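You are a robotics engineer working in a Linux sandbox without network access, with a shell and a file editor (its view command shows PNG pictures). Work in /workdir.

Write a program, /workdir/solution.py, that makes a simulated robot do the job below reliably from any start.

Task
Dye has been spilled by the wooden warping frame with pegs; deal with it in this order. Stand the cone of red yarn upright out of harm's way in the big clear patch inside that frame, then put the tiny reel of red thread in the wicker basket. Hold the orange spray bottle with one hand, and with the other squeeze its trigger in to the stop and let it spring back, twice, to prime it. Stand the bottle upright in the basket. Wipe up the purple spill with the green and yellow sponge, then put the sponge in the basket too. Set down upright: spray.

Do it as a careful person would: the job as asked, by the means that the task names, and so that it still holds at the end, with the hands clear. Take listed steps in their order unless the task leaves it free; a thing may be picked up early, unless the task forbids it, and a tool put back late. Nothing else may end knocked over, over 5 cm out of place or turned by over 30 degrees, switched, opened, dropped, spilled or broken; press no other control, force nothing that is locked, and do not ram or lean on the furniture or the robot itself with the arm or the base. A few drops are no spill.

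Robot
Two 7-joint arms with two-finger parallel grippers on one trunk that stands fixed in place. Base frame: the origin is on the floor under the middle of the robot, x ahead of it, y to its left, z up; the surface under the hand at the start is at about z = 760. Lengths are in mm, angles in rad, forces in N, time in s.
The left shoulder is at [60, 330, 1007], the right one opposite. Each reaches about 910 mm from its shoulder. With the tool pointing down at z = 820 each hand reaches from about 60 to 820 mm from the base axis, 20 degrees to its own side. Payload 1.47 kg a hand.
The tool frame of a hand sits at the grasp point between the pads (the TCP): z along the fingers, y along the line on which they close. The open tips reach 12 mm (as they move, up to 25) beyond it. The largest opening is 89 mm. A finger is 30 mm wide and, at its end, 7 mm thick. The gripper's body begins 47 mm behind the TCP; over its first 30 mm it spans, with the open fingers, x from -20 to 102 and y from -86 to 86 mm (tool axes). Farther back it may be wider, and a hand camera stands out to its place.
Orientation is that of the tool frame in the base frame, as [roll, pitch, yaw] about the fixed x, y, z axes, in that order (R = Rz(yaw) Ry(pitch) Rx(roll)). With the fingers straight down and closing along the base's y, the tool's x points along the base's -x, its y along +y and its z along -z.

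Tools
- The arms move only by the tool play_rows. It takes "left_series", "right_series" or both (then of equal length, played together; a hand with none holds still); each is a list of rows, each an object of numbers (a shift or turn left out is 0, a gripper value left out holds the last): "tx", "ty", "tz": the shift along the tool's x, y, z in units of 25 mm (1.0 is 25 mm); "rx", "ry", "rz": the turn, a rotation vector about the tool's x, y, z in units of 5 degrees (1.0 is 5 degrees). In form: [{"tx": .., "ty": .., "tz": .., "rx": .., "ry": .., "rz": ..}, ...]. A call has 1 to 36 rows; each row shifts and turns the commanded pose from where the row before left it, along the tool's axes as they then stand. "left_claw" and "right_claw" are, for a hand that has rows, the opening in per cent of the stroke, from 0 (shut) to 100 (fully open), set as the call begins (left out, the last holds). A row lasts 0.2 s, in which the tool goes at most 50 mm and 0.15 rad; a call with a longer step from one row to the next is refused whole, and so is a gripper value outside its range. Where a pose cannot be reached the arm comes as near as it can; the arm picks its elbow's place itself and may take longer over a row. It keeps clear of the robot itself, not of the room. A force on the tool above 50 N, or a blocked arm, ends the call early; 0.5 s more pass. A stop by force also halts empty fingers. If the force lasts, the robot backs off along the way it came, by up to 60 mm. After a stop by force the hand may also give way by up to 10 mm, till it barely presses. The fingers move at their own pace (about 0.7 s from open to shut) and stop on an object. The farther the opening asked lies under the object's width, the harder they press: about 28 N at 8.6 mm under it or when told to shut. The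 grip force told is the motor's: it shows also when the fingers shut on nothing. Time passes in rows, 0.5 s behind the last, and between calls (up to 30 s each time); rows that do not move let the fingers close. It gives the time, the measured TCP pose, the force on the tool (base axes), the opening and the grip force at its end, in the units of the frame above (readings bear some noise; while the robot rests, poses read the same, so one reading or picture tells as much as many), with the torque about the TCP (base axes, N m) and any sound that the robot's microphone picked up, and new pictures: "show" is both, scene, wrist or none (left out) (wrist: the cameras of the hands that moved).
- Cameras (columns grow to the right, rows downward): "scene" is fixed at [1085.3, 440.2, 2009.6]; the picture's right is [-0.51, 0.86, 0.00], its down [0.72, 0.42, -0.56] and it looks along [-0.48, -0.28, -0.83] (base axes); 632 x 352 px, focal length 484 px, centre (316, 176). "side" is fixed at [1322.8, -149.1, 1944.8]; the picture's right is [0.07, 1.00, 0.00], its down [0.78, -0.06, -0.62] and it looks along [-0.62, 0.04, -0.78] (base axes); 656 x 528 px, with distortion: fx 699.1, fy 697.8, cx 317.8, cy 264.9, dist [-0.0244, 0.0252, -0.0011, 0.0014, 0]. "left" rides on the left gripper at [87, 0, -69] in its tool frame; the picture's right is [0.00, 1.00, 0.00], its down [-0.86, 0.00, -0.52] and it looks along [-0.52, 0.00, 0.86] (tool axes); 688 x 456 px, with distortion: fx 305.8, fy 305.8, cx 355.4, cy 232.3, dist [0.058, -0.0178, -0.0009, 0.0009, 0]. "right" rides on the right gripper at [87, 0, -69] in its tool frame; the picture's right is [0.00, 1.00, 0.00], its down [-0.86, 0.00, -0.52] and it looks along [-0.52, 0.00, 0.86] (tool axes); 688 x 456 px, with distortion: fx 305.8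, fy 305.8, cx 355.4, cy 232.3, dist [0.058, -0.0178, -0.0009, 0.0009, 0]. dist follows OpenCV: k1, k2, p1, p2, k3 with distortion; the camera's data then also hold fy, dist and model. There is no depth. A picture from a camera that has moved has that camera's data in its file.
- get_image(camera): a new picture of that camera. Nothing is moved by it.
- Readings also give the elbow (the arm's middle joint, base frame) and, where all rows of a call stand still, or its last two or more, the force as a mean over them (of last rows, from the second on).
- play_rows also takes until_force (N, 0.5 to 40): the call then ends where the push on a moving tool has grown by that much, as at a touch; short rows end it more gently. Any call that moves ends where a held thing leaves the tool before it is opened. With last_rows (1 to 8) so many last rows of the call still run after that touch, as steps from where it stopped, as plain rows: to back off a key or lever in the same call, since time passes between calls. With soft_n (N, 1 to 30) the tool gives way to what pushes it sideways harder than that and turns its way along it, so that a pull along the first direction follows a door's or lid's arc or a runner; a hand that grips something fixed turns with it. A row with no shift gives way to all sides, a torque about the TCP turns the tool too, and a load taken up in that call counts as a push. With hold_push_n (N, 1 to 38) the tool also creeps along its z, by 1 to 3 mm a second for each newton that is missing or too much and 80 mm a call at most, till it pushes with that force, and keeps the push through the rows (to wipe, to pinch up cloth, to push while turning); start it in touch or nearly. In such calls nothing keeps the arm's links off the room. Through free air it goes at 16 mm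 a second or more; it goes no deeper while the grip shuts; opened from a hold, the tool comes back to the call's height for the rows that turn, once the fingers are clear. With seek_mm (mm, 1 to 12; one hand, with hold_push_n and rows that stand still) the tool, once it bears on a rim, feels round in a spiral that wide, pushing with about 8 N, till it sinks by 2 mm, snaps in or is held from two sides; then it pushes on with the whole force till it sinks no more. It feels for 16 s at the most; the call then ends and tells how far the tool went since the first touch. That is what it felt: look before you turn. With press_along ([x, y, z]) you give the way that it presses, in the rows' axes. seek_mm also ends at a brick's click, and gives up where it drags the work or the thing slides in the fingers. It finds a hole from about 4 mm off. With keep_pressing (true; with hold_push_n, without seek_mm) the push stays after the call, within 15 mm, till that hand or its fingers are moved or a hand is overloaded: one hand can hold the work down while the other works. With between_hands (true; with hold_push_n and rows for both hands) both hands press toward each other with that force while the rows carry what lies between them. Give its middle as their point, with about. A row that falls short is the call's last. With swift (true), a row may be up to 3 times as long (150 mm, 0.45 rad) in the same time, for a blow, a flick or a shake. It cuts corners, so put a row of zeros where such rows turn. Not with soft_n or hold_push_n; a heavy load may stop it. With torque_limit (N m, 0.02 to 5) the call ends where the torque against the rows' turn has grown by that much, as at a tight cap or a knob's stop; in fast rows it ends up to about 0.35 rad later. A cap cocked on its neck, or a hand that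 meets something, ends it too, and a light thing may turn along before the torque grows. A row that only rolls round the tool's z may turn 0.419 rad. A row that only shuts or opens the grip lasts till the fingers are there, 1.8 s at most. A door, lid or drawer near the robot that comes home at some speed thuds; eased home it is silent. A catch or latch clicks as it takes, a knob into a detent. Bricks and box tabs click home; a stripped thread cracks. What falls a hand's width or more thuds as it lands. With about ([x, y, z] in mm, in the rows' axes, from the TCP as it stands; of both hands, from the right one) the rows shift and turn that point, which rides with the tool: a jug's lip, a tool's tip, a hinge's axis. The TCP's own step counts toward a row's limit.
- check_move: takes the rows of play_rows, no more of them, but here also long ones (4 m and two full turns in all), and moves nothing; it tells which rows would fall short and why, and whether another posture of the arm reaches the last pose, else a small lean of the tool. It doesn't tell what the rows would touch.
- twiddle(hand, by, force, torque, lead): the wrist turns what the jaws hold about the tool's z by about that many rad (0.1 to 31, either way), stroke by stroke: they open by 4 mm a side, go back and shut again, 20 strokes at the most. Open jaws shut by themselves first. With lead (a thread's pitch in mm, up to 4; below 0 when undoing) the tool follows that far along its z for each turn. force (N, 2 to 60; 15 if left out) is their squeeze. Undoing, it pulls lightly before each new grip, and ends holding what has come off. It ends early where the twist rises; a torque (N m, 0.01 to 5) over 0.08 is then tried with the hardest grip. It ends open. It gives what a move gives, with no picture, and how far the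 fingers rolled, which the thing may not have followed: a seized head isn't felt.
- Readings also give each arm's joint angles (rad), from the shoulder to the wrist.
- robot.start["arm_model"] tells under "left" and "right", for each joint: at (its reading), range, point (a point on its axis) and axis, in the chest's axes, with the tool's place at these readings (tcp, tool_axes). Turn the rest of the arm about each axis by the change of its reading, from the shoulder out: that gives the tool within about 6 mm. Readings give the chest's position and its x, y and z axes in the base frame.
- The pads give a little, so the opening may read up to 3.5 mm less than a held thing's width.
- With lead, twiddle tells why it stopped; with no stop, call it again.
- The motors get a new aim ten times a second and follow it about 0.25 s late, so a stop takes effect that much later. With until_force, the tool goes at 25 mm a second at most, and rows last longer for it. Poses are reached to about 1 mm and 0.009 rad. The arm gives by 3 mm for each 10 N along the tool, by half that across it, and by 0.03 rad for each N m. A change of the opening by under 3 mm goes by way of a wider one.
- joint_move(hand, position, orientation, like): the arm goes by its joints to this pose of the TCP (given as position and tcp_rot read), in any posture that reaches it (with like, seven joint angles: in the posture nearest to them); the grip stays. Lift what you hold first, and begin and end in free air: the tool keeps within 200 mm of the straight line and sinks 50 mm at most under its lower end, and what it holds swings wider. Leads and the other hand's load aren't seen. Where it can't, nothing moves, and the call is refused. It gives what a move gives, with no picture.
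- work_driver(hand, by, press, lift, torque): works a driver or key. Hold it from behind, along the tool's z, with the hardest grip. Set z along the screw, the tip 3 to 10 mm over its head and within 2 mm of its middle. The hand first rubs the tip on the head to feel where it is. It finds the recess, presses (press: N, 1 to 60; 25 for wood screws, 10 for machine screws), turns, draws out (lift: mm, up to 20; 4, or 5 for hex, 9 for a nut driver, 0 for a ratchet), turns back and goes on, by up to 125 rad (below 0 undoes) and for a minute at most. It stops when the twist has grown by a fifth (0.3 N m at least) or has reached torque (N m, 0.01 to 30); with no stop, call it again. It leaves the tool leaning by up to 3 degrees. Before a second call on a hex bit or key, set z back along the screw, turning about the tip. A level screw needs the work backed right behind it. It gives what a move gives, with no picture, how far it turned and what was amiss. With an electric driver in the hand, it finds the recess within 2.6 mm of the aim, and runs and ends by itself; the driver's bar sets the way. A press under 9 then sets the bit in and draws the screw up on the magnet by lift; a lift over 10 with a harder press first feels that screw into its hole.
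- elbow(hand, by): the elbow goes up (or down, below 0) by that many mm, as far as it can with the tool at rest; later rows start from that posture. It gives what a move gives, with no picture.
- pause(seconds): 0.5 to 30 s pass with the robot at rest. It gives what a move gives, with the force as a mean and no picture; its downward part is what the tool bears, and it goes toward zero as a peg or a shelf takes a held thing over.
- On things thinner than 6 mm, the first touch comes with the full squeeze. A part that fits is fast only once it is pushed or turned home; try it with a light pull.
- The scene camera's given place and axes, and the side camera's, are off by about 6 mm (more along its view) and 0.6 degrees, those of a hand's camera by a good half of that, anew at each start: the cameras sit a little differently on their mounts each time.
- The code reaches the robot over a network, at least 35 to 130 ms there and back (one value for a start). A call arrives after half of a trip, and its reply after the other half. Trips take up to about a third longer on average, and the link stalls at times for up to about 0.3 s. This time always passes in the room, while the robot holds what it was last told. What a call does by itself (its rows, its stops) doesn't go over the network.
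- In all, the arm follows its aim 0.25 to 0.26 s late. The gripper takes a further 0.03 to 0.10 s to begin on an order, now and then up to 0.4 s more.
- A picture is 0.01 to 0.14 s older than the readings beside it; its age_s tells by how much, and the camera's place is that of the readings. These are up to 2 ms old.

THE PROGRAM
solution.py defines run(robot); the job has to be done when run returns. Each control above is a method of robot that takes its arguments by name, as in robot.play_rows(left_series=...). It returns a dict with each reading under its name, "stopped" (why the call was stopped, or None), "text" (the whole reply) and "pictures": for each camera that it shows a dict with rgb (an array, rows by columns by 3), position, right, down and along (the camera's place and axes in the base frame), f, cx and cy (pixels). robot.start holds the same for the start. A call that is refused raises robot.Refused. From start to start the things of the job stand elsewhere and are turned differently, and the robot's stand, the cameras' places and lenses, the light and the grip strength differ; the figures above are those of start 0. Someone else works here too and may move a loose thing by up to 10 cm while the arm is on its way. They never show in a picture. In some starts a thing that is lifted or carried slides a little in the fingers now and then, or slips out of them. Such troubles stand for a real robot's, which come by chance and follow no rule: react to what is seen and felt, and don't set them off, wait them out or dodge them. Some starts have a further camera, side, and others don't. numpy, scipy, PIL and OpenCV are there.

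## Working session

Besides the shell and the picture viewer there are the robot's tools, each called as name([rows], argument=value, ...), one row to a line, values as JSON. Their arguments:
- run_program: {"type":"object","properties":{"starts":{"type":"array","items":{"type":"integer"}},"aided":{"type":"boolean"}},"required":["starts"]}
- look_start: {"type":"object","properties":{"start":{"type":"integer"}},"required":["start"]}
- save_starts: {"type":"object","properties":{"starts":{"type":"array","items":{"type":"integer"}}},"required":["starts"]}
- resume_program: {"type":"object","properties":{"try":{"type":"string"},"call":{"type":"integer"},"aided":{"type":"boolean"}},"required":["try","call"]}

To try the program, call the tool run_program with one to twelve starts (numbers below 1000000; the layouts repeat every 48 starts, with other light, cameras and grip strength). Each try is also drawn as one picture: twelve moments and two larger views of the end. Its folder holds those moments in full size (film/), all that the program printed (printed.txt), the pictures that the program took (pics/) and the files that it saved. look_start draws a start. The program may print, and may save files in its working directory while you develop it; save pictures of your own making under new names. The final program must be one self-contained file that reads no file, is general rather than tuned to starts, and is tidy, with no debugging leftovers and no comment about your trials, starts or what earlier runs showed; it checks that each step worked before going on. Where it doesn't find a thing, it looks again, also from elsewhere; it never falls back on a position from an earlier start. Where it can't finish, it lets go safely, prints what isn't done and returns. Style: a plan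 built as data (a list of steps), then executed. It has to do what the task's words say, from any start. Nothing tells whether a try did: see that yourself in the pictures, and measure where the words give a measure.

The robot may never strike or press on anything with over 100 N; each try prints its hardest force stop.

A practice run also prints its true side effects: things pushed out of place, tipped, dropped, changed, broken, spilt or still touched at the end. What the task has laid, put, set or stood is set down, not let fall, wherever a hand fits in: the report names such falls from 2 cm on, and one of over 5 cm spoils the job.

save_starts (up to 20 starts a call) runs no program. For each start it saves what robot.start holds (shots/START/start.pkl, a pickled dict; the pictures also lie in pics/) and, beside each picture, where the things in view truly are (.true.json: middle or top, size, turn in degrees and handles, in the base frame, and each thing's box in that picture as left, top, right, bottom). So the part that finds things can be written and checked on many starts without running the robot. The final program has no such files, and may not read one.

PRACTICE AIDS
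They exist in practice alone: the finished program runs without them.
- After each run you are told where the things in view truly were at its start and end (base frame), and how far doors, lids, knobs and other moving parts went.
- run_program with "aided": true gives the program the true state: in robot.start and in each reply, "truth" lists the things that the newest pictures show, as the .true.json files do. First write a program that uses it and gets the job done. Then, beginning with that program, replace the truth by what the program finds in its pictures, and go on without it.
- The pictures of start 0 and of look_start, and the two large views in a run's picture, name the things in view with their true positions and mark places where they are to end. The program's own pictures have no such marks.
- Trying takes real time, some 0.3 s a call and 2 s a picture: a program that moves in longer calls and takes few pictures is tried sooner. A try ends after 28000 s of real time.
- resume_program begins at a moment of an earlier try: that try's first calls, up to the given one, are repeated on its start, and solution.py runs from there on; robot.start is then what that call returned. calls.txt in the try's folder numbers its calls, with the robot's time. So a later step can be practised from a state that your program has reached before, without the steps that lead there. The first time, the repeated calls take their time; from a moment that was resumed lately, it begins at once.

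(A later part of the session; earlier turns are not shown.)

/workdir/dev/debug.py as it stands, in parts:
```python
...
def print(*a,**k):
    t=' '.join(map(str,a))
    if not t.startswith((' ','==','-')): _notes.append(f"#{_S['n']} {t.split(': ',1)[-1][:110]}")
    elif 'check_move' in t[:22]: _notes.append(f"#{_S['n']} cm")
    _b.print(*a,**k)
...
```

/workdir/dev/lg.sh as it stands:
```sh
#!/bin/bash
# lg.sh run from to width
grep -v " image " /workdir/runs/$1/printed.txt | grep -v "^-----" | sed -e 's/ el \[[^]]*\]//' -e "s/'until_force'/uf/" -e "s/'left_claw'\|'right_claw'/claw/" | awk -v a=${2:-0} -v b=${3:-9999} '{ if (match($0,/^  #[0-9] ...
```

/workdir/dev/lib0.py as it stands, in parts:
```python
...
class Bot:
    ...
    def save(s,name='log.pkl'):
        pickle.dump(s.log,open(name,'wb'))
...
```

run_program(starts=[164,165,166,167,168,169,170,171,172,173,174,211])

```text
start 164: the program ran to its end; ended at 383 s after 183 calls; force stops 0; side effects: none; picture: runs/031_start164/film.png
truly, at the start (base frame, mm): small yarn cone middle [465.0, 9.0, 847.0], turned 140.0 degrees; space inside the warping board top [750.0, 20.0, 760.0], turned -90.0 degrees; thread spool middle [276.0, -93.0, 781.0], turned 76.0 degrees; wicker basket middle [402.0, 207.0, 805.0], turned 99.0 degrees; stain remover spray middle [488.0, -287.0, 872.0], turned 159.0 degrees; stain remover spray trigger middle [516.0, -298.0, 940.0], turned to -0.0 degrees (shut 0.0, open 20.0); basket top [402.0, 207.0, 768.0], turned 99.0 degrees; sponge middle [355.0, -185.0, 776.0]; taut yarn hank middle [626.0, -100.0, 813.0], turned -90.0 degrees
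truly, at the end (base frame, mm): small yarn cone middle [748.0, -2.0, 847.0], turned 127.0 degrees; space inside the warping board top [750.0, 20.0, 760.0], turned -90.0 degrees; thread spool middle [365.0, 162.0, 789.0], turned 9.0 degrees; wicker basket middle [402.0, 207.0, 805.0], turned 99.0 degrees; stain remover spray middle [367.0, 239.0, 880.0], turned -125.0 degrees; stain remover spray trigger middle [385.0, 264.0, 948.0], turned to -0.0 degrees (shut 0.0, open 20.0); basket top [402.0, 207.0, 768.0], turned 99.0 degrees; sponge middle [422.0, 189.0, 784.0]; yarn scale tare button middle [594.0, 655.0, 781.0], slid to -0.0 (shut 0.0, open 2.0)
truly, parts that move: stain remover spray trigger turns from 0 (shut) to 20 (open) degrees: -0 at the start, -0 to 20 on the way, -0 at the end; yarn scale tare button slides from 0 (shut) to 2 (open) mm: -0 at the start, -0 to -0 on the way, -0 at the end
-----------------------------------------------------------------------------------------------------------------------------------------------------------------------------------------------------------------------------------------------------------------------------------------------------------------------------------------------------------------------------------------------------------------------------------------------------------------------------------------------------------------------------------------------------------------------------------------------------------------------------------------------------------------------------------------------------------------------------------------------------------------------------------------------------------------------------------------------------------------------------------------------------------------------------------------------------------------------------------------------------------------------------------------------------------------------------------------------------------------------------------------------------------------------------------------------------------------------------------------------------------------------------------------------------------------------------------------------------------------------------------------------------------------------------------------------------------------------------------------------------------------------------------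------------------------------------------------------------------------------------------------------------------------------------------------------------------------------------------------------------------------------------------------------------------------------------------------------------------------------------------------------------------------------------------------------------------------------------------------------------------------------------------------------------------------------------------------------------------------------------------------------------------------------------------------------------------------------------------------------------------------------------------------------------------------------------------------------------------------------------------------------------------------------------------------------------------------------------------------------------------------------------------------------------------------------------------
#183 The job is done.

start 165: the program ran to its end; ended at 466 s after 262 calls; force stops 0; side effects: none; picture: runs/031_start165/film.png
truly, at the start (base frame, mm): small yarn cone middle [447.0, 70.0, 847.0], turned -26.0 degrees; space inside the warping board top [700.0, 120.0, 760.0], turned -90.0 degrees; thread spool middle [265.0, -90.0, 781.0], turned 34.0 degrees; wicker basket middle [343.0, 273.0, 805.0], turned 166.0 degrees; stain remover spray middle [447.0, -380.0, 872.0], turned -43.0 degrees; stain remover spray trigger middle [424.0, -360.0, 940.0], turned to -0.0 degrees (shut 0.0, open 20.0); basket top [343.0, 273.0, 768.0], turned 166.0 degrees; sponge middle [300.0, 24.0, 776.0]; taut yarn hank middle [576.0, 0.0, 813.0], turned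 -90.0 degrees
truly, at the end (base frame, mm): small yarn cone middle [679.0, 103.0, 847.0], turned -12.0 degrees; space inside the warping board top [700.0, 120.0, 760.0], turned -90.0 degrees; thread spool middle [293.0, 248.0, 789.0], turned -51.0 degrees; wicker basket middle [341.0, 273.0, 805.0], turned 166.0 degrees; stain remover spray middle [321.0, 322.0, 880.0], turned -149.0 degrees; stain remover spray trigger middle [347.0, 338.0, 948.0], turned to -0.0 degrees (shut 0.0, open 20.0); basket top [341.0, 273.0, 768.0], turned 166.0 degrees; sponge middle [350.0, 252.0, 784.0]
truly, parts that move: stain remover spray trigger turns from 0 (shut) to 20 (open) degrees: -0 at the start, -0 to 20 on the way, -0 at the end; yarn scale tare button slides from 0 (shut) to 2 (open) mm: -0 at the start, -0 to -0 on the way, -0 at the end
------------------------------------------------------------------------------------------------------------------------------------------------------------------------------------------------------------------------------------------------------------------------------------------------------------------------------------------------------------------------------------------------------------------------------------------------------------------------------------------------------------------------------------------------------------------------------------------------------------------------------------------------------------------------------------------------------------------------------------------------------------------------------------------------------------------------------------------------------------------------------------------------------------------------------------------------------------------------------------------------------------------------------------------------------------------------------------------------------------------------------------------------------------------------------------------------------------------------------------------------------------------------------------------------------------------------------------------------------------------------------------------------------------------------------------------------------------------------------------------------------------------------------------------------------------------------------------------------------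--------------------------------------------------------------------------------------------------------------------------------------------------------------------------------------------------------------------------------------------------------------------------------------------------------------------------------------------------------------------------------------------------------------------------------------------------------------------------------------------------------------------------------------------------------------------------------------------------------------------------------------------------------------------------------------------------------------
#51 the reel of red thread slipped out of the fingers | #75 the spray bottle slid in the fingers | #101 the spray bottle slid in the fingers | #124 the spray bottle touched something on its way | #147 the spray bottle touched something on its way | #262 The job is done.

start 166: the program ran to its end; ended at 383 s after 183 calls; force stops 0; side effects: none; picture: runs/031_start166/film.png
truly, at the start (base frame, mm): small yarn cone middle [453.0, -33.0, 847.0], turned 155.0 degrees; space inside the warping board top [700.0, 20.0, 760.0], turned -90.0 degrees; thread spool middle [315.0, -247.0, 781.0], turned -10.0 degrees; wicker basket middle [309.0, 208.0, 805.0], turned 49.0 degrees; stain remover spray middle [315.0, -486.0, 872.0], turned 85.0 degrees; stain remover spray trigger middle [312.0, -516.0, 940.0], turned to -0.0 degrees (shut 0.0, open 20.0); basket top [309.0, 208.0, 768.0], turned 49.0 degrees; sponge middle [327.0, -41.0, 776.0]; taut yarn hank middle [576.0, -100.0, 813.0], turned -90.0 degrees; yarn snippet middle [688.0, 5.0, 761.0]; yarn end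 middle [706.0, 7.0, 770.0]; yarn end middle [712.0, 32.0, 769.0]
truly, at the end (base frame, mm): small yarn cone middle [698.0, -3.0, 847.0], turned 141.0 degrees; space inside the warping board top [700.0, 20.0, 760.0], turned -90.0 degrees; thread spool middle [305.0, 157.0, 789.0], turned 67.0 degrees; wicker basket middle [307.0, 210.0, 805.0], turned 48.0 degrees; stain remover spray middle [254.0, 216.0, 880.0], turned -86.0 degrees; stain remover spray trigger middle [252.0, 246.0, 948.0], turned to -0.0 degrees (shut 0.0, open 20.0); basket top [307.0, 210.0, 768.0], turned 48.0 degrees; sponge middle [334.0, 213.0, 784.0]; yarn scale tare button middle [544.0, 655.0, 781.0], slid to -0.0 (shut 0.0, open 2.0)
truly, parts that move: stain remover spray trigger turns from 0 (shut) to 20 (open) degrees: -0 at the start, -0 to 20 on the way, -0 at the end; yarn scale tare button slides from 0 (shut) to 2 (open) mm: -0 at the start, -0 to -0 on the way, -0 at the end
-----------------------------------------------------------------------------------------------------------------------------------------------------------------------------------------------------------------------------------------------------------------------------------------------------------------------------------------------------------------------------------------------------------------------------------------------------------------------------------------------------------------------------------------------------------------------------------------------------------------------------------------------------------------------------------------------------------------------------------------------------------------------------------------------------------------------------------------------------------------------------------------------------------------------------------------------------------------------------------------------------------------------------------------------------------------------------------------------------------------------------------------------------------------------------------------------------------------------------------------------------------------------------------------------------------------------------------------------------------------------------------------------------------------------------------------------------------------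------------------------------------------------------------------------------------------------------------------------------------------------------------------------------------------------------------------------------------------------------------------------------------------------------------------------------------------------------------------------------------------------------------------------------------------------------------------------------------------------------------------------------------------------------------------------------------------------------------------------------------------------------------------------------------------------------------------------------------------------------------------------------------------------------------------------------------------------------------------------------------------------------------------------------------------------------------------------------------------------------------------------------------------------------------------------------------------------------------
#183 The job is done.

start 167: the program ran to its end; ended at 420 s after 200 calls; force stops 0; side effects: none; picture: runs/031_start167/film.png
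truly, at the start (base frame, mm): small yarn cone middle [408.0, 97.0, 847.0], turned -154.0 degrees; space inside the warping board top [700.0, 120.0, 760.0], turned -90.0 degrees; thread spool middle [336.0, -34.0, 781.0], turned -161.0 degrees; wicker basket middle [354.0, 299.0, 805.0], turned -117.0 degrees; stain remover spray middle [383.0, -321.0, 872.0], turned -166.0 degrees; stain remover spray trigger middle [413.0, -314.0, 940.0], turned to -0.0 degrees (shut 0.0, open 20.0); basket top [354.0, 299.0, 768.0], turned -117.0 degrees; sponge middle [303.0, -135.0, 776.0]; taut yarn hank middle [576.0, 0.0, 813.0], turned -90.0 degrees; yarn snippet middle [688.0, 105.0, 761.0]; yarn end middle [706.0, 107.0, 770.0]; yarn end middle [712.0, 132.0, 769.0]
truly, at the end (base frame, mm): small yarn cone middle [689.0, 92.0, 847.0], turned -170.0 degrees; space inside the warping board top [700.0, 120.0, 760.0], turned -90.0 degrees; thread spool middle [375.0, 246.0, 789.0], turned -156.0 degrees; wicker basket middle [354.0, 299.0, 805.0], turned -117.0 degrees; stain remover spray middle [305.0, 296.0, 880.0], turned -73.0 degrees; stain remover spray trigger middle [295.0, 325.0, 948.0], turned to -0.0 degrees (shut 0.0, open 20.0); basket top [354.0, 299.0, 768.0], turned -117.0 degrees; sponge middle [380.0, 308.0, 784.0]
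truly, parts that move: stain remover spray trigger turns from 0 (shut) to 20 (open) degrees: -0 at the start, -0 to 20 on the way, -0 at the end; yarn scale tare button slides from 0 (shut) to 2 (open) mm: -0 at the start, -0 to -0 on the way, -0 at the end
-----------------------------------------------------------------------------------------------------------------------------------------------------------------------------------------------------------------------------------------------------------------------------------------------------------------------------------------------------------------------------------------------------------------------------------------------------------------------------------------------------------------------------------------------------------------------------------------------------------------------------------------------------------------------------------------------------------------------------------------------------------------------------------------------------------------------------------------------------------------------------------------------------------------------------------------------------------------------------------------------------------------------------------------------------------------------------------------------------------------------------------------------------------------------------------------------------------------------------------------------------------------------------------------------------------------------------------------------------------------------------------------------------------------------------------------------------------------------------------------------------------------------------------------------------------------------------------------------------------------------------------------------------------------------------------------------------------------------------------------------------------------------------------------------------------------------------------------------------------------------------------------------------------------------------------------------------------------------------------------------------------------------------------------------------------------------------------------------------------------------------------------------------------------------------------------------------------------------------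------------------------------------------------------------------------------------------------------------------------------------------------------------------------------------------------------------------------------------------------------------------------------------------------------------------------------------------------
#200 The job is done.

start 168: the program ran to its end; ended at 371 s after 182 calls; force stops 0; side effects: none; picture: runs/031_start168/film.png
truly, at the start (base frame, mm): small yarn cone middle [490.0, 11.0, 847.0], turned -163.0 degrees; space inside the warping board top [750.0, 70.0, 760.0], turned -90.0 degrees; thread spool middle [329.0, -147.0, 781.0], turned -79.0 degrees; wicker basket middle [408.0, 248.0, 805.0], turned -2.0 degrees; stain remover spray middle [455.0, -348.0, 872.0], turned -90.0 degrees; stain remover spray trigger middle [455.0, -317.0, 940.0], turned to -0.0 degrees (shut 0.0, open 20.0); basket top [408.0, 248.0, 768.0], turned -2.0 degrees; sponge middle [311.0, 42.0, 776.0]; taut yarn hank middle [626.0, -50.0, 813.0], turned -90.0 degrees
truly, at the end (base frame, mm): small yarn cone middle [745.0, 58.0, 847.0], turned -149.0 degrees; space inside the warping board top [750.0, 70.0, 760.0], turned -90.0 degrees; thread spool middle [446.0, 202.0, 789.0], turned -67.0 degrees; wicker basket middle [408.0, 248.0, 805.0], turned -2.0 degrees; stain remover spray middle [376.0, 209.0, 880.0], turned 134.0 degrees; stain remover spray trigger middle [397.0, 187.0, 948.0], turned to -0.0 degrees (shut 0.0, open 20.0); basket top [408.0, 248.0, 768.0], turned -2.0 degrees; sponge middle [429.0, 266.0, 784.0]
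truly, parts that move: stain remover spray trigger turns from 0 (shut) to 20 (open) degrees: -0 at the start, -0 to 20 on the way, -0 at the end; yarn scale tare button slides from 0 (shut) to 2 (open) mm: -0 at the start, -0 to -0 on the way, -0 at the end
-----------------------------------------------------------------------------------------------------------------------------------------------------------------------------------------------------------------------------------------------------------------------------------------------------------------------------------------------------------------------------------------------------------------------------------------------------------------------------------------------------------------------------------------------------------------------------------------------------------------------------------------------------------------------------------------------------------------------------------------------------------------------------------------------------------------------------------------------------------------------------------------------------------------------------------------------------------------------------------------------------------------------------------------------------------------------------------------------------------------------------------------------------------------------------------------------------------------------------------------------------------------------------------------------------------------------------------------------------------------------------------------------------------------------------------------------------------------------------------------------------------------------------------------------------------------------------------------------------------------------------------------------------------------------------------------------------------------------------------------------------------------------------------------------------------------------------------------------------------------------------------------------------------------------------------------------------------------------------------------------------------------------------------------------------------------------------------------------------------------------------------------------------------------------------------------------------------------------------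------------------------------------------------------------------------------------------------------------------------------------------------------------------------------------------------------------------------------------------------------------------------------------------------------------------------------------------------
#182 The job is done.

start 169: the program ran to its end; ended at 359 s after 178 calls; force stops 0; side effects: none; picture: runs/031_start169/film.png
truly, at the start (base frame, mm): small yarn cone middle [513.0, -41.0, 847.0], turned 87.0 degrees; space inside the warping board top [800.0, 20.0, 760.0], turned -90.0 degrees; thread spool middle [386.0, -330.0, 781.0], turned 112.0 degrees; wicker basket middle [468.0, 138.0, 805.0], turned 102.0 degrees; stain remover spray middle [506.0, -583.0, 872.0], turned 156.0 degrees; stain remover spray trigger middle [534.0, -596.0, 940.0], turned to -0.0 degrees (shut 0.0, open 20.0); basket top [468.0, 138.0, 768.0], turned 102.0 degrees; sponge middle [397.0, -98.0, 776.0]; taut yarn hank middle [676.0, -100.0, 813.0], turned -90.0 degrees
truly, at the end (base frame, mm): small yarn cone middle [788.0, -5.0, 847.0], turned 88.0 degrees; space inside the warping board top [800.0, 20.0, 760.0], turned -90.0 degrees; thread spool middle [500.0, 188.0, 789.0], turned 64.0 degrees; wicker basket middle [468.0, 138.0, 805.0], turned 102.0 degrees; stain remover spray middle [432.0, 175.0, 880.0], turned -123.0 degrees; stain remover spray trigger middle [449.0, 201.0, 948.0], turned to -0.0 degrees (shut 0.0, open 20.0); basket top [468.0, 138.0, 768.0], turned 102.0 degrees; sponge middle [492.0, 122.0, 784.0]
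truly, parts that move: stain remover spray trigger turns from 0 (shut) to 20 (open) degrees: -0 at the start, -0 to 20 on the way, -0 at the end
----------------------------------------------------------------------------------------------------------------------------------------------------------------------------------------------------------------------------------------------------------------------------------------------------------------------------------------------------------------------------------------------------------------------------------------------------------------------------------------------------------------------------------------------------------------------------------------------------------------------------------------------------------------------------------------------------------------------------------------------------------------------------------------------------------------------------------------------------------------------------------------------------------------------------------------------------------------------------------------------------------------------------------------------------------------------------------------------------------------------------------------------------------------------------------------------------------------------------------------------------------------------------------------------------------------------------------------------------------------------------------------------------------------------------------------------------------------------------------------------------------------------------------------------------------------------------------------------------------------------------------------------------------------------------------------------------------------------------------------------------------------------------------------------------------------------------------------------------------------------------------------------------------------------------------------------------------------------------------------------------------------------------------------------------------------------------------------------------------------------------------------------------------------------------------------------------------------------------------------------------------------------------------------------------------------------------------------------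-------------------------------------------------------------------------------------------------------------------------------------------------------------------------------------------------------------------------------
#178 The job is done.

start 170: the program ran to its end; ended at 382 s after 181 calls; force stops 0; side effects: none; picture: runs/031_start170/film.png
truly, at the start (base frame, mm): small yarn cone middle [401.0, 105.0, 847.0], turned -21.0 degrees; space inside the warping board top [700.0, 120.0, 760.0], turned -90.0 degrees; thread spool middle [266.0, -147.0, 781.0], turned 36.0 degrees; wicker basket middle [313.0, 276.0, 805.0], turned 96.0 degrees; stain remover spray middle [249.0, -289.0, 872.0], turned 68.0 degrees; stain remover spray trigger middle [237.0, -317.0, 940.0], turned to -0.0 degrees (shut 0.0, open 20.0); basket top [313.0, 276.0, 768.0], turned 96.0 degrees; sponge middle [253.0, 9.0, 776.0]; taut yarn hank middle [576.0, 0.0, 813.0], turned -90.0 degrees
truly, at the end (base frame, mm): small yarn cone middle [686.0, 101.0, 848.0], turned 38.0 degrees; space inside the warping board top [700.0, 120.0, 760.0], turned -90.0 degrees; thread spool middle [281.0, 231.0, 789.0], turned -32.0 degrees; wicker basket middle [313.0, 276.0, 805.0], turned 96.0 degrees; stain remover spray middle [282.0, 310.0, 880.0], turned -129.0 degrees; stain remover spray trigger middle [301.0, 334.0, 948.0], turned to -0.0 degrees (shut 0.0, open 20.0); basket top [313.0, 276.0, 768.0], turned 96.0 degrees; sponge middle [335.0, 257.0, 784.0]; yarn scale tare button middle [544.0, 755.0, 781.0], slid to -0.0 (shut 0.0, open 2.0)
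truly, parts that move: stain remover spray trigger turns from 0 (shut) to 20 (open) degrees: -0 at the start, -0 to 20 on the way, -0 at the end; yarn scale tare button slides from 0 (shut) to 2 (open) mm: -0 at the start, -0 to -0 on the way, -0 at the end
-----------------------------------------------------------------------------------------------------------------------------------------------------------------------------------------------------------------------------------------------------------------------------------------------------------------------------------------------------------------------------------------------------------------------------------------------------------------------------------------------------------------------------------------------------------------------------------------------------------------------------------------------------------------------------------------------------------------------------------------------------------------------------------------------------------------------------------------------------------------------------------------------------------------------------------------------------------------------------------------------------------------------------------------------------------------------------------------------------------------------------------------------------------------------------------------------------------------------------------------------------------------------------------------------------------------------------------------------------------------------------------------------------------------------------------------------------------------------------------------------------------------------------------------------------------------------------------------------------------------------------------------------------------------------------------------------------------------------------------------------------------------------------------------------------------------------------------------------------------------------------------------------------------------------------------------------------------------------------------------------------------------------------------------------------------------------------------------------------------------------------------------------------------------------------------------------------------------------------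------------------------------------------------------------------------------------------------------------------------------------------------------------------------------------------------------------------------------------------------------------------------------------------------------------------------------------------------
#181 The job is done.

start 171: the program ran to its end; ended at 393 s after 184 calls; force stops 0; side effects: none; picture: runs/031_start171/film.png
truly, at the start (base frame, mm): small yarn cone middle [305.0, -114.0, 847.0], turned 126.0 degrees; space inside the warping board top [750.0, 70.0, 760.0], turned -90.0 degrees; thread spool middle [487.0, -214.0, 781.0], turned -152.0 degrees; wicker basket middle [379.0, 201.0, 805.0], turned -99.0 degrees; stain remover spray middle [315.0, -260.0, 872.0], turned -154.0 degrees; stain remover spray trigger middle [342.0, -246.0, 940.0], turned to -0.0 degrees (shut 0.0, open 20.0); basket top [379.0, 201.0, 768.0], turned -99.0 degrees; sponge middle [324.0, 16.0, 776.0]; taut yarn hank middle [626.0, -50.0, 813.0], turned -90.0 degrees; yarn snippet middle [738.0, 55.0, 761.0]
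truly, at the end (base frame, mm): small yarn cone middle [746.0, 58.0, 847.0], turned 172.0 degrees; space inside the warping board top [750.0, 70.0, 760.0], turned -90.0 degrees; thread spool middle [428.0, 234.0, 789.0], turned 131.0 degrees; wicker basket middle [379.0, 201.0, 805.0], turned -99.0 degrees; stain remover spray middle [356.0, 247.0, 880.0], turned -145.0 degrees; stain remover spray trigger middle [381.0, 264.0, 948.0], turned to -0.0 degrees (shut 0.0, open 20.0); basket top [379.0, 201.0, 768.0], turned -99.0 degrees; sponge middle [395.0, 178.0, 784.0]; yarn scale tare button middle [594.0, 705.0, 781.0], slid to -0.0 (shut 0.0, open 2.0)
truly, parts that move: stain remover spray trigger turns from 0 (shut) to 20 (open) degrees: -0 at the start, -0 to 20 on the way, -0 at the end; yarn scale tare button slides from 0 (shut) to 2 (open) mm: -0 at the start, -0 to -0 on the way, -0 at the end
-------------------------------------------------------------------------------------------------------------------------------------------------------------------------------------------------------------------------------------------------------------------------------------------------------------------------------------------------------------------------------------------------------------------------------------------------------------------------------------------------------------------------------------------------------------------------------------------------------------------------------------------------------------------------------------------------------------------------------------------------------------------------------------------------------------------------------------------------------------------------------------------------------------------------------------------------------------------------------------------------------------------------------------------------------------------------------------------------------------------------------------------------------------------------------------------------------------------------------------------------------------------------------------------------------------------------------------------------------------------------------------------------------------------------------------------------------------------------------------------------------------------------------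----------------------------------------------------------------------------------------------------------------------------------------------------------------------------------------------------------------------------------------------------------------------------------------------------------------------------------------------------------------------------------------------------------------------------------------------------------------------------------------------------------------------------------------------------------------------------------------------------------------------------------------------------------------------------------------------------------------------------------------------------------------------------------------------------------------------------------------------------------------------------------------------------------------------------------------------------------------------------------------------------------------------------------------------
#184 The job is done.

start 172: the program ran to its end; ended at 386 s after 182 calls; force stops 0; side effects: none; picture: runs/031_start172/film.png
truly, at the start (base frame, mm): small yarn cone middle [536.0, 3.0, 847.0], turned 111.0 degrees; space inside the warping board top [800.0, 70.0, 760.0], turned -90.0 degrees; thread spool middle [395.0, -329.0, 781.0], turned -141.0 degrees; wicker basket middle [437.0, 239.0, 805.0], turned -131.0 degrees; stain remover spray middle [465.0, -232.0, 872.0], turned -111.0 degrees; stain remover spray trigger middle [476.0, -203.0, 940.0], turned to -0.0 degrees (shut 0.0, open 20.0); basket top [437.0, 239.0, 768.0], turned -131.0 degrees; sponge middle [362.0, 5.0, 776.0]; taut yarn hank middle [676.0, -50.0, 813.0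], turned -90.0 degrees
truly, at the end (base frame, mm): small yarn cone middle [795.0, 54.0, 847.0], turned 126.0 degrees; space inside the warping board top [800.0, 70.0, 760.0], turned -90.0 degrees; thread spool middle [497.0, 244.0, 789.0], turned 120.0 degrees; wicker basket middle [439.0, 242.0, 805.0], turned -131.0 degrees; stain remover spray middle [447.0, 293.0, 880.0], turned -176.0 degrees; stain remover spray trigger middle [478.0, 295.0, 948.0], turned to -0.0 degrees (shut 0.0, open 20.0); basket top [439.0, 242.0, 768.0], turned -131.0 degrees; sponge middle [440.0, 213.0, 784.0]
truly, parts that move: stain remover spray trigger turns from 0 (shut) to 20 (open) degrees: -0 at the start, -0 to 20 on the way, -0 at the end
--------------------------------------------------------------------------------------------------------------------------------------------------------------------------------------------------------------------------------------------------------------------------------------------------------------------------------------------------------------------------------------------------------------------------------------------------------------------------------------------------------------------------------------------------------------------------------------------------------------------------------------------------------------------------------------------------------------------------------------------------------------------------------------------------------------------------------------------------------------------------------------------------------------------------------------------------------------------------------------------------------------------------------------------------------------------------------------------------------------------------------------------------------------------------------------------------------------------------------------------------------------------------------------------------------------------------------------------------------------------------------------------------------------------------------------------------------------------------------------------------------------------------------------------------------------------------------------------------------------------------------------------------------------------------------------------------------------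---------------------------------------------------------------------------------------------------------------------------------------------------------------------------------------------------------------------------------------------------------------------------------------------------------------------------------------------------------------------------------------------------------------------------------------------------------------------------------------------------------------------------------------------------------------------------------------------------------------------------------------------------------------------------------------------------------------------------------------------------------------------------------------------------------------------------------------------------------------
#182 The job is done.

start 173: the program ran to its end; ended at 431 s after 205 calls; force stops 0; side effects: none; picture: runs/031_start173/film.png
truly, at the start (base frame, mm): small yarn cone middle [528.0, -15.0, 847.0], turned -104.0 degrees; space inside the warping board top [800.0, 20.0, 760.0], turned -90.0 degrees; thread spool middle [369.0, -80.0, 781.0], turned -138.0 degrees; wicker basket middle [444.0, 177.0, 805.0], turned 7.0 degrees; stain remover spray middle [456.0, -540.0, 872.0], turned 147.0 degrees; stain remover spray trigger middle [482.0, -556.0, 940.0], turned to -0.0 degrees (shut 0.0, open 20.0); basket top [444.0, 177.0, 768.0], turned 7.0 degrees; sponge middle [425.0, -271.0, 776.0]; taut yarn hank middle [676.0, -100.0, 813.0], turned -90.0 degrees
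truly, at the end (base frame, mm): small yarn cone middle [796.0, 1.0, 847.0], turned -104.0 degrees; space inside the warping board top [800.0, 20.0, 760.0], turned -90.0 degrees; thread spool middle [488.0, 145.0, 789.0], turned -116.0 degrees; wicker basket middle [441.0, 177.0, 805.0], turned 7.0 degrees; stain remover spray middle [415.0, 138.0, 880.0], turned 144.0 degrees; stain remover spray trigger middle [440.0, 120.0, 948.0], turned to -0.0 degrees (shut 0.0, open 20.0); basket top [441.0, 177.0, 768.0], turned 7.0 degrees; sponge middle [461.0, 201.0, 792.0]
truly, parts that move: stain remover spray trigger turns from 0 (shut) to 20 (open) degrees: -0 at the start, -0 to 20 on the way, -0 at the end
--------------------------------------------------------------------------------------------------------------------------------------------------------------------------------------------------------------------------------------------------------------------------------------------------------------------------------------------------------------------------------------------------------------------------------------------------------------------------------------------------------------------------------------------------------------------------------------------------------------------------------------------------------------------------------------------------------------------------------------------------------------------------------------------------------------------------------------------------------------------------------------------------------------------------------------------------------------------------------------------------------------------------------------------------------------------------------------------------------------------------------------------------------------------------------------------------------------------------------------------------------------------------------------------------------------------------------------------------------------------------------------------------------------------------------------------------------------------------------------------------------------------------------------------------------------------------------------------------------------------------------------------------------------------------------------------------------------------------------------------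---------------------------------------------------------------------------------------------------------------------------------------------------------------------------------------------------------------------------------------------------------------------------------------------------------------------------------------------------------------------------------------------------------------------------------------------------------------------------------------------------------------------------------------------------------------------------------------------------------------------------------------------------------------------------------------------------------------------------------------------------------------------------------------------------------------------------------
#205 The job is done.

start 174: the program ran to its end; ended at 382 s after 179 calls; force stops 0; side effects: none; picture: runs/031_start174/film.png
truly, at the start (base frame, mm): small yarn cone middle [470.0, 3.0, 847.0], turned 38.0 degrees; space inside the warping board top [750.0, 20.0, 760.0], turned -90.0 degrees; thread spool middle [456.0, -244.0, 781.0], turned 144.0 degrees; wicker basket middle [353.0, 203.0, 805.0], turned 175.0 degrees; stain remover spray middle [484.0, -532.0, 872.0], turned 131.0 degrees; stain remover spray trigger middle [505.0, -556.0, 940.0], turned to -0.0 degrees (shut 0.0, open 20.0); basket top [353.0, 203.0, 768.0], turned 175.0 degrees; sponge middle [385.0, -247.0, 776.0]
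truly, at the end (base frame, mm): small yarn cone middle [744.0, 4.0, 847.0], turned 53.0 degrees; thread spool middle [395.0, 235.0, 789.0], turned -177.0 degrees; wicker basket middle [353.0, 203.0, 805.0], turned 175.0 degrees; stain remover spray middle [322.0, 237.0, 880.0], turned 39.0 degrees; stain remover spray trigger middle [298.0, 218.0, 948.0], turned to -0.0 degrees (shut 0.0, open 20.0); basket top [353.0, 203.0, 768.0], turned 175.0 degrees; sponge middle [371.0, 181.0, 784.0]; yarn scale tare button middle [594.0, 655.0, 781.0], slid to -0.0 (shut 0.0, open 2.0)
truly, parts that move: stain remover spray trigger turns from 0 (shut) to 20 (open) degrees: -0 at the start, -0 to 20 on the way, -0 at the end; yarn scale tare button slides from 0 (shut) to 2 (open) mm: -0 at the start, -0 to -0 on the way, -0 at the end
-----------------------------------------------------------------------------------------------------------------------------------------------------------------------------------------------------------------------------------------------------------------------------------------------------------------------------------------------------------------------------------------------------------------------------------------------------------------------------------------------------------------------------------------------------------------------------------------------------------------------------------------------------------------------------------------------------------------------------------------------------------------------------------------------------------------------------------------------------------------------------------------------------------------------------------------------------------------------------------------------------------------------------------------------------------------------------------------------------------------------------------------------------------------------------------------------------------------------------------------------------------------------------------------------------------------------------------------------------------------------------------------------------------------------------------------------------------------------------------------------------------------------------------------------------------------------------------------------------------------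------------------------------------------------------------------------------------------------------------------------------------------------------------------------------------------------------------------------------------------------------------------------------------------------------------------------------------------------------------------------------------------------------------------------------------------------------------------------------------------------------------------------------------------------------------------------------------------------------------------------------------------------------------------------------------------------------------------------------------------------------------------------------------------------------------------------------------------------------------------------------------------------------------------------------------------------------------
#179 The job is done.

start 211: the program ran to its end; ended at 532 s after 268 calls; force stops 0; side effects: none; picture: runs/031_start211/film.png
truly, at the start (base frame, mm): small yarn cone middle [532.0, 14.0, 847.0], turned 148.0 degrees; space inside the warping board top [800.0, 70.0, 760.0], turned -90.0 degrees; thread spool middle [376.0, -279.0, 781.0], turned 134.0 degrees; wicker basket middle [461.0, 257.0, 805.0], turned 72.0 degrees; stain remover spray middle [440.0, -247.0, 872.0], turned -96.0 degrees; stain remover spray trigger middle [443.0, -216.0, 940.0], turned to -0.0 degrees (shut 0.0, open 20.0); basket top [461.0, 257.0, 768.0], turned 72.0 degrees; sponge middle [382.0, -1.0, 776.0]
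truly, at the end (base frame, mm): small yarn cone middle [791.0, 45.0, 847.0], turned 162.0 degrees; space inside the warping board top [800.0, 70.0, 760.0], turned -90.0 degrees; thread spool middle [488.0, 265.0, 789.0], turned 50.0 degrees; wicker basket middle [461.0, 257.0, 805.0], turned 72.0 degrees; stain remover spray middle [411.0, 241.0, 880.0], turned -64.0 degrees; stain remover spray trigger middle [397.0, 268.0, 948.0], turned to -0.0 degrees (shut 0.0, open 20.0); basket top [461.0, 257.0, 768.0], turned 72.0 degrees; sponge middle [478.0, 270.0, 827.0]
truly, parts that move: stain remover spray trigger turns from 0 (shut) to 20 (open) degrees: -0 at the start, -0 to 20 on the way, -0 at the end
--------------------------------------------------------------------------------------------------------------------------------------------------------------------------------------------------------------------------------------------------------------------------------------------------------------------------------------------------------------------------------------------------------------------------------------------------------------------------------------------------------------------------------------------------------------------------------------------------------------------------------------------------------------------------------------------------------------------------------------------------------------------------------------------------------------------------------------------------------------------------------------------------------------------------------------------------------------------------------------------------------------------------------------------------------------------------------------------------------------------------------------------------------------------------------------------------------------------------------------------------------------------------------------------------------------------------------------------------------------------------------------------------------------------------------------------------------------------------------------------------------------------------------------------------------------------------------------------------------------------------------------------------------------------------------------------------------------------------------------------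---------------------------------------------------------------------------------------------------------------------------------------------------------------------------------------------------------------------------------------------------------------------------------------------------------------------------------------------------------------------------------------------------------------------------------------------------------------------------------------------------------------------------------------------------------------------------------------------------------------------------------------------------------------------------------
#186 the sponge met something on its way down | #197 the sponge met something on its way down | #231 the sponge met something on its way down | #268 The job is done.
```

```bash
cd /workdir/dev; ./lg.sh 031_start211 40 85 190; echo ...; ./lg.sh 031_start211 176 270 170 | grep -v "fingers <\|back_off\|<park" | head -70
```

```text
 #41 t=90 r 2r {claw: 67.4} at [350,-510,1099] tilt 0 w 60.0 g 0 F [0.0,0.8,-0.2] [fingers <take] 
 #42 t=96 r 24r at [372,-291,1029] tilt 30 w 60.0 g 0 F [-0.2,-0.2,-0.5] [move <travel] 
 look ('right',) 0.2s: bottle[440,-248,872]; sponge[388,2,776]; reel[374,-281,782] 
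 #44 t=97 r 1r at [372,-288,1029] tilt 30 w 60.0 g 0 F [0.4,-0.5,-0.3] [move <come_to] 
 #45 t=105 r 36r {uf: 6.0} at [372,-287,855] tilt 30 w 60.0 g 0 F [0.1,-0.3,0.0] [move <feel] 
 #46 t=106 r 1r {uf: 6.0} at [372,-287,850] tilt 30 w 60.0 g 0 F [0.2,0.3,0.8] [move <feel] 
 look ('right',) 0.2s: reel[357,-368,782] 
 #48 t=109 r 13r at [371,-287,1030] tilt 30 w 60.0 g 0 F [0.4,0.6,0.0] [move <back_off] 
 look ('right',) 0.2s: bottle[441,-248,872]; sponge[388,2,776]; reel[356,-367,782] 
 #51 t=111 r 2r {claw: 67.4} at [372,-287,1030] tilt 30 w 60.0 g 0 F [-0.5,-0.6,0.2] [fingers <take] 
 #52 t=113 r 7r at [358,-374,1029] tilt 30 w 60.0 g 0 F [0.5,0.1,-0.1] [move <travel] 
 look ('right',) 0.1s: bottle[441,-248,872]; reel[356,-367,782] 
 #54 t=114 r 1r at [358,-374,1029] tilt 30 w 60.0 g 0 F [0.4,-0.4,0.0] [move <come_to] 
 #55 t=122 r 36r {uf: 6.0} at [358,-373,855] tilt 30 w 60.0 g 0 F [-0.5,0.0,0.4] [move <feel] 
 #56 t=123 r 1r {uf: 6.0} at [358,-372,850] tilt 30 w 60.0 g 0 F [0.4,0.3,0.7] [move <feel] 
 look ('right',) 0.1s: reel[358,-366,782] 
 #58 t=126 r 10r {uf: 6.0} at [361,-372,806] tilt 30 w 60.0 g 0 F [0.8,0.6,-0.3] [move <feel] 
 look ('right',) 0.1s: reel[358,-365,782] 
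 #60 t=127 r 2r {claw: 0.0} at [360,-372,806] tilt 30 w 27.5 g 28 F [-0.3,0.2,0.0] [fingers <take] 
 #61 t=128 r 3r at [360,-372,823] tilt 30 w 27.5 g 28 F [-0.4,0.5,0.0] [move <take_for] 
 #63 t=137 r 36r at [484,247,1049] tilt 30 w 27.5 g 28 F [0.0,-1.1,-0.5] [move <travel] 
 #64 t=139 r 8r at [490,270,890] tilt 30 w 27.5 g 27 F [0.3,0.4,0.7] [move <travel] 
 look ('right',) 0.1s: basket[462,257,804]; reel*[497,273,867] 
 #67 t=141 r 5r at [484,269,845] tilt 30 w 27.5 g 28 F [0.2,-0.3,0.8] [move <travel] 
 look ('right',) 0.1s: basket[462,257,804]; reel*[491,272,822] 
 #70 t=143 r 4r at [484,269,844] tilt 30 w 27.5 g 28 F [-1.4,0.6,-1.0] [move <travel] 
 #71 t=144 r 4r {uf: 4.0} at [483,268,829] tilt 30 w 27.5 g 28 F [-0.3,0.4,-0.3] [move <lower] 
 #72 t=147 r 18r {uf: 3.0} at [484,269,814] tilt 30 w 27.5 g 28 F [-0.5,0.7,0.8] [move <lower] TOUCH10
 #73 t=148 r 2r {claw: 67.4} at [483,268,814] tilt 30 w 60.0 g 0 F [-0.6,0.4,0.0] [fingers <let_go] 
 #74 t=152 r 15r at [483,268,1030] tilt 30 w 60.0 g 0 F [1.4,-0.5,-0.7] [move <back_off] 
 look ('right',) 0.1s: basket[460,257,804]; reel[489,272,790] 
 done cpu 4s dye 5412 patch [794,49,760]
== prime the spray bottle
 #76 t=157 r 23r at [350,-510,1100] tilt 0 w 60.0 g 0 F [-0.8,-0.3,0.2] [move <travel] 
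 #77 elbow {'hand': 'right','by': 68.89999999999986} -> [-43,-353,1285] 
 look ('scene','left','right') 0.4s: cone[793,47,847]; bottle[441,-248,872]; basket[460,257,804]; sponge[388,2,776]; reel[489,272,790] 
 #82 t=161 l 2r {claw: 78.7} at [349,510,1100] tilt 0 w 70.3 g 0 F [0.1,0.3,-0.2] [fingers <take] 
 #83 t=168 l 27r at [439,-254,1041] tilt 30 w 70.3 g 0 F [0.2,0.9,0.0] [move <travel] 
 look ('left',) 0.1s: bottle[441,-248,872]; sponge[388,2,776] 
 #85 t=168 l 1r at [440,-254,1041] tilt 30 w 70.3 g 0 F [0.0,-0.8,-0.8] [move <come_to] 
...
 #176 t=353 l 3r at [447,9,816] tilt 0 w 37.6 g 6 F [-0.7,0.0,0.4] [move <take_for] 
 #178 t=362 l 27r at [490,271,942] tilt 0 w 37.6 g 6 F [1.0,0.6,-0.3] [move <travel] 
 refit d[1,0,-8] a0
 look ('left',) 0.1s: basket[461,261,804]; sponge*[491,272,908] HOLD CHANGED 
 #181 t=366 l 7r at [487,270,1025] tilt 0 w 37.6 g 6 F [0.8,1.2,-0.4] [move <travel] 
 look ('left',) 0.1s: basket[461,262,804]; sponge*[489,270,992]; reel[490,276,790] 
 #184 t=370 l 8r at [490,276,1016] tilt 8 w 37.6 g 6 F [0.5,-0.9,0.9] [move <travel] 
 #185 t=377 l 34r {uf: 4.0} at [493,278,858] tilt 8 w 37.8 g 7 F [-0.8,-0.2,3.2] [move <lower] TOUCH34
 #186 t=381 l 16r at [490,277,1017] tilt 8 w 37.7 g 6 F [-0.6,0.4,-0.5] [move <lower] 
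put the sponge in the basket: the sponge met something on its way down
 look ('scene','left','right') 0.3s: cone[793,47,847]; bottle[416,238,880]; basket[461,262,804]; sponge*[487,275,984] sl8; reel[488,274,790] 
 #191 t=386 l 7r at [484,280,1062] tilt 8 w 37.7 g 6 F [-0.1,0.1,-0.5] [move <travel] 
 look ('left',) 0.1s: basket[460,262,804]; sponge*[481,278,1029] sl8; reel[487,274,790] 
 #194 t=389 l 6r at [485,275,1070] tilt 8 w 37.7 g 6 F [0.5,0.6,-0.1] [move <travel] 
 #195 t=397 l 36r {uf: 4.0} at [486,275,895] tilt 8 w 37.7 g 6 F [-0.2,-0.1,0.2] [move <lower] 
 #196 t=399 l 10r {uf: 4.0} at [488,275,858] tilt 8 w 38.0 g 7 F [0.3,0.5,3.3] [move <lower] TOUCH10
 #197 t=404 l 22r at [485,275,1070] tilt 8 w 37.6 g 5 F [1.1,-0.2,0.6] [move <lower] 
put the sponge in the basket: the sponge met something on its way down
 look ('scene','left','right') 0.2s: cone[793,47,847]; bottle[416,238,880]; basket[460,262,804]; sponge*[482,273,1037] sl8; reel[486,273,790] 
 #202 t=410 l 23r at [445,7,825] tilt 0 w 37.6 g 6 F [-0.5,-0.1,0.7] [move <travel] 
 look ('left',) 0.1s: sponge*[446,7,791] 
 #205 t=413 l 4r at [445,7,825] tilt 0 w 37.6 g 6 F [0.4,0.3,0.0] [move <travel] 
 #206 t=416 l 18r {uf: 3.0} at [445,6,809] tilt 0 w 37.8 g 7 F [-0.2,-0.1,2.5] [move <lower] TOUCH11
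 #208 t=419 l 7r at [445,7,864] tilt 0 w 83.5 g 0 F [-1.1,0.6,0.0] [move <leave] 
 look ('left',) 0.1s: bottle[416,238,880]; basket[460,262,804]; sponge[448,12,776]; reel[486,273,790] 
 #214 t=428 l 5r at [438,17,1030] tilt 10 w 83.5 g 0 F [-0.7,-0.7,0.4] [move <travel] 
 look ('left',) 0.1s: bottle[416,238,880]; basket[460,262,804]; sponge[448,12,776]; reel[486,273,790] 
 #216 t=429 l 1r at [438,17,1030] tilt 10 w 83.5 g 0 F [0.1,0.2,0.7] [move <come_to] 
 #217 t=437 l 36r {uf: 6.0} at [439,16,849] tilt 10 w 83.5 g 0 F [0.5,0.0,-0.1] [move <feel] 
 #218 t=438 l 1r {uf: 6.0} at [439,16,845] tilt 10 w 83.5 g 0 F [-0.2,0.9,-0.8] [move <feel] 
 look ('left',) 0.1s: sponge[448,12,776] 
 #220 t=440 l 10r {uf: 6.0} at [441,17,800] tilt 10 w 83.5 g 0 F [-0.9,0.5,1.7] [move <feel] 
 look ('left',) 0.1s: sponge[447,10,776] 
 #222 t=441 l 1r {uf: 6.0} at [440,16,801] tilt 10 w 83.5 g 0 F [-0.2,-0.1,-1.0] [move <feel] 
 #224 t=444 l 3r at [439,15,817] tilt 10 w 37.5 g 5 F [-0.2,0.1,0.0] [move <take_for] 
 #226 t=453 l 24r at [480,265,1018] tilt 10 w 37.5 g 6 F [0.7,-0.1,0.4] [move <travel] 
 refit d[-2,-1,-13] a0
 look ('left',) 0.1s: basket[461,262,804]; sponge*[488,269,981]; reel[486,273,790] HOLD CHANGED 
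 #229 t=456 l 7r at [483,266,1030] tilt 10 w 37.5 g 5 F [-0.1,-0.2,-0.6] [move <travel] 
 #230 t=465 l 36r {uf: 4.0} at [482,265,859] tilt 10 w 38.1 g 6 F [-0.6,-0.4,1.8] [move <lower] TOUCH36
 #231 t=469 l 18r at [482,267,1030] tilt 10 w 37.5 g 5 F [-0.3,-0.3,0.4] [move <lower] 
put the sponge in the basket: the sponge met something on its way down
 look ('scene','left','right') 0.3s: cone[793,47,847]; bottle[416,238,880]; basket[461,261,804]; sponge*[490,271,993]; reel[485,273,790] 
 #236 t=474 l 6r at [478,270,1068] tilt 18 w 37.5 g 5 F [0.0,-0.7,-0.4] [move <travel] 
 look ('left',) 0.1s: basket[461,261,804]; sponge*[482,272,1029] sl8; reel[486,273,790] 
 #239 t=476 l 4r at [478,270,1067] tilt 18 w 37.5 g 5 F [-0.1,-0.2,0.5] [move <travel] 
 #240 t=484 l 36r {uf: 4.0} at [478,271,892] tilt 18 w 37.5 g 5 F [-0.2,-0.5,0.2] [move <lower] 
 #241 t=486 l 7r {uf: 4.0} at [478,271,859] tilt 18 w 37.9 g 6 F [0.0,0.5,2.6] [move <lower] 
 #242 t=488 l 25r {uf: 3.0} at [480,270,854] tilt 18 w 37.9 g 7 F [0.4,-0.6,5.5] [move <lower] TOUCH6
 #244 t=492 l 7r at [478,270,908] tilt 18 w 84.0 g 0 F [-0.5,-0.8,0.8] [move <leave] 
 #246 t=495 l 13r {uf: 8.0} at [478,270,845] tilt 18 w 84.0 g 0 F [-0.3,0.6,0.4] [move <leave] 
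 #249 t=500 l 8r at [479,270,908] tilt 18 w 84.5 g 0 F [0.9,0.0,0.2] [move <leave] 
 #251 t=504 l 13r {uf: 8.0} at [480,270,844] tilt 18 w 84.5 g 0 F [-0.3,0.0,0.1] [move <leave] 
 #254 t=509 l 8r at [479,270,908] tilt 18 w 84.5 g 0 F [-0.4,-0.1,0.4] [move <leave] 
 #256 t=513 l 13r {uf: 8.0} at [480,269,844] tilt 18 w 84.0 g 0 F [0.4,0.3,-0.9] [move <leave] 
 look ('left',) 0.3s: bottle[412,245,880]; basket[461,261,804]; sponge[465,274,784] 
 done cpu 32s dye 0 patch [794,49,760]
== see that all is still in place
 #261 t=523 l 12r at [349,510,1098] tilt 0 w 84.1 g 0 F [-0.2,-0.2,1.3] [move <travel] 
 look ('scene','left','right') 0.7s: cone[793,47,847]; bottle[412,245,880]; basket[461,261,804] 
 #266 t=527 l 16r at [426,266,1020] tilt 15 w 84.1 g 0 F [-0.5,0.6,-0.4] [move <travel] 
 look ('left',) 0.2s: bottle[414,243,880]; basket[463,261,804]; sponge[486,276,784] 
 done cpu 1s dye 0 patch [794,49,760]
 #268 t=532 l 16r at [349,510,1098] tilt 0 w 84.1 g 0 F [0.6,-0.1,-0.1] [move <travel] 
The job is done.
#186 the sponge met something on its way down | #197 the sponge met something on its way down | #231 the sponge met something on its way down | #268 The job is done.
```

```bash
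cd /workdir/dev; python3 - <<'EOF'
from PIL import Image
import glob
fs=sorted(glob.glob('/workdir/runs/031_start211/pics/*_left.png'))
print([f[-12:] for f in fs[-14:]])
ims=[Image.open(f).convert('RGB') for f in (fs[-1],)]
fl=sorted(glob.glob('/workdir/runs/031_start211/film/*')); print([f.split('/')[-1] for f in fl])
ims.append(Image.open(fl[-1]).convert('RGB'))
o=Image.new('RGB',(sum(i.width for i in ims),max(i.height for i in ims))); x=0
for i in ims: o.paste(i,(x,0)); x+=i.width
o.save('r.png')
EOF
```

```text
['239_left.png', '241_left.png', '246_left.png', '250_left.png', '252_left.png', '259_left.png', '265_left.png', '269_left.png', '277_left.png', '283_left.png', '288_left.png', '293_left.png', '297_left.png', '301_left.png']
['00_0s.png', '01_28s.png', '02_48s.png', '03_87s.png', '04_122s.png', '05_152s.png', '06_205s.png', '07_264s.png', '08_333s.png', '09_404s.png', '10_469s.png', '11_532s.png']
```

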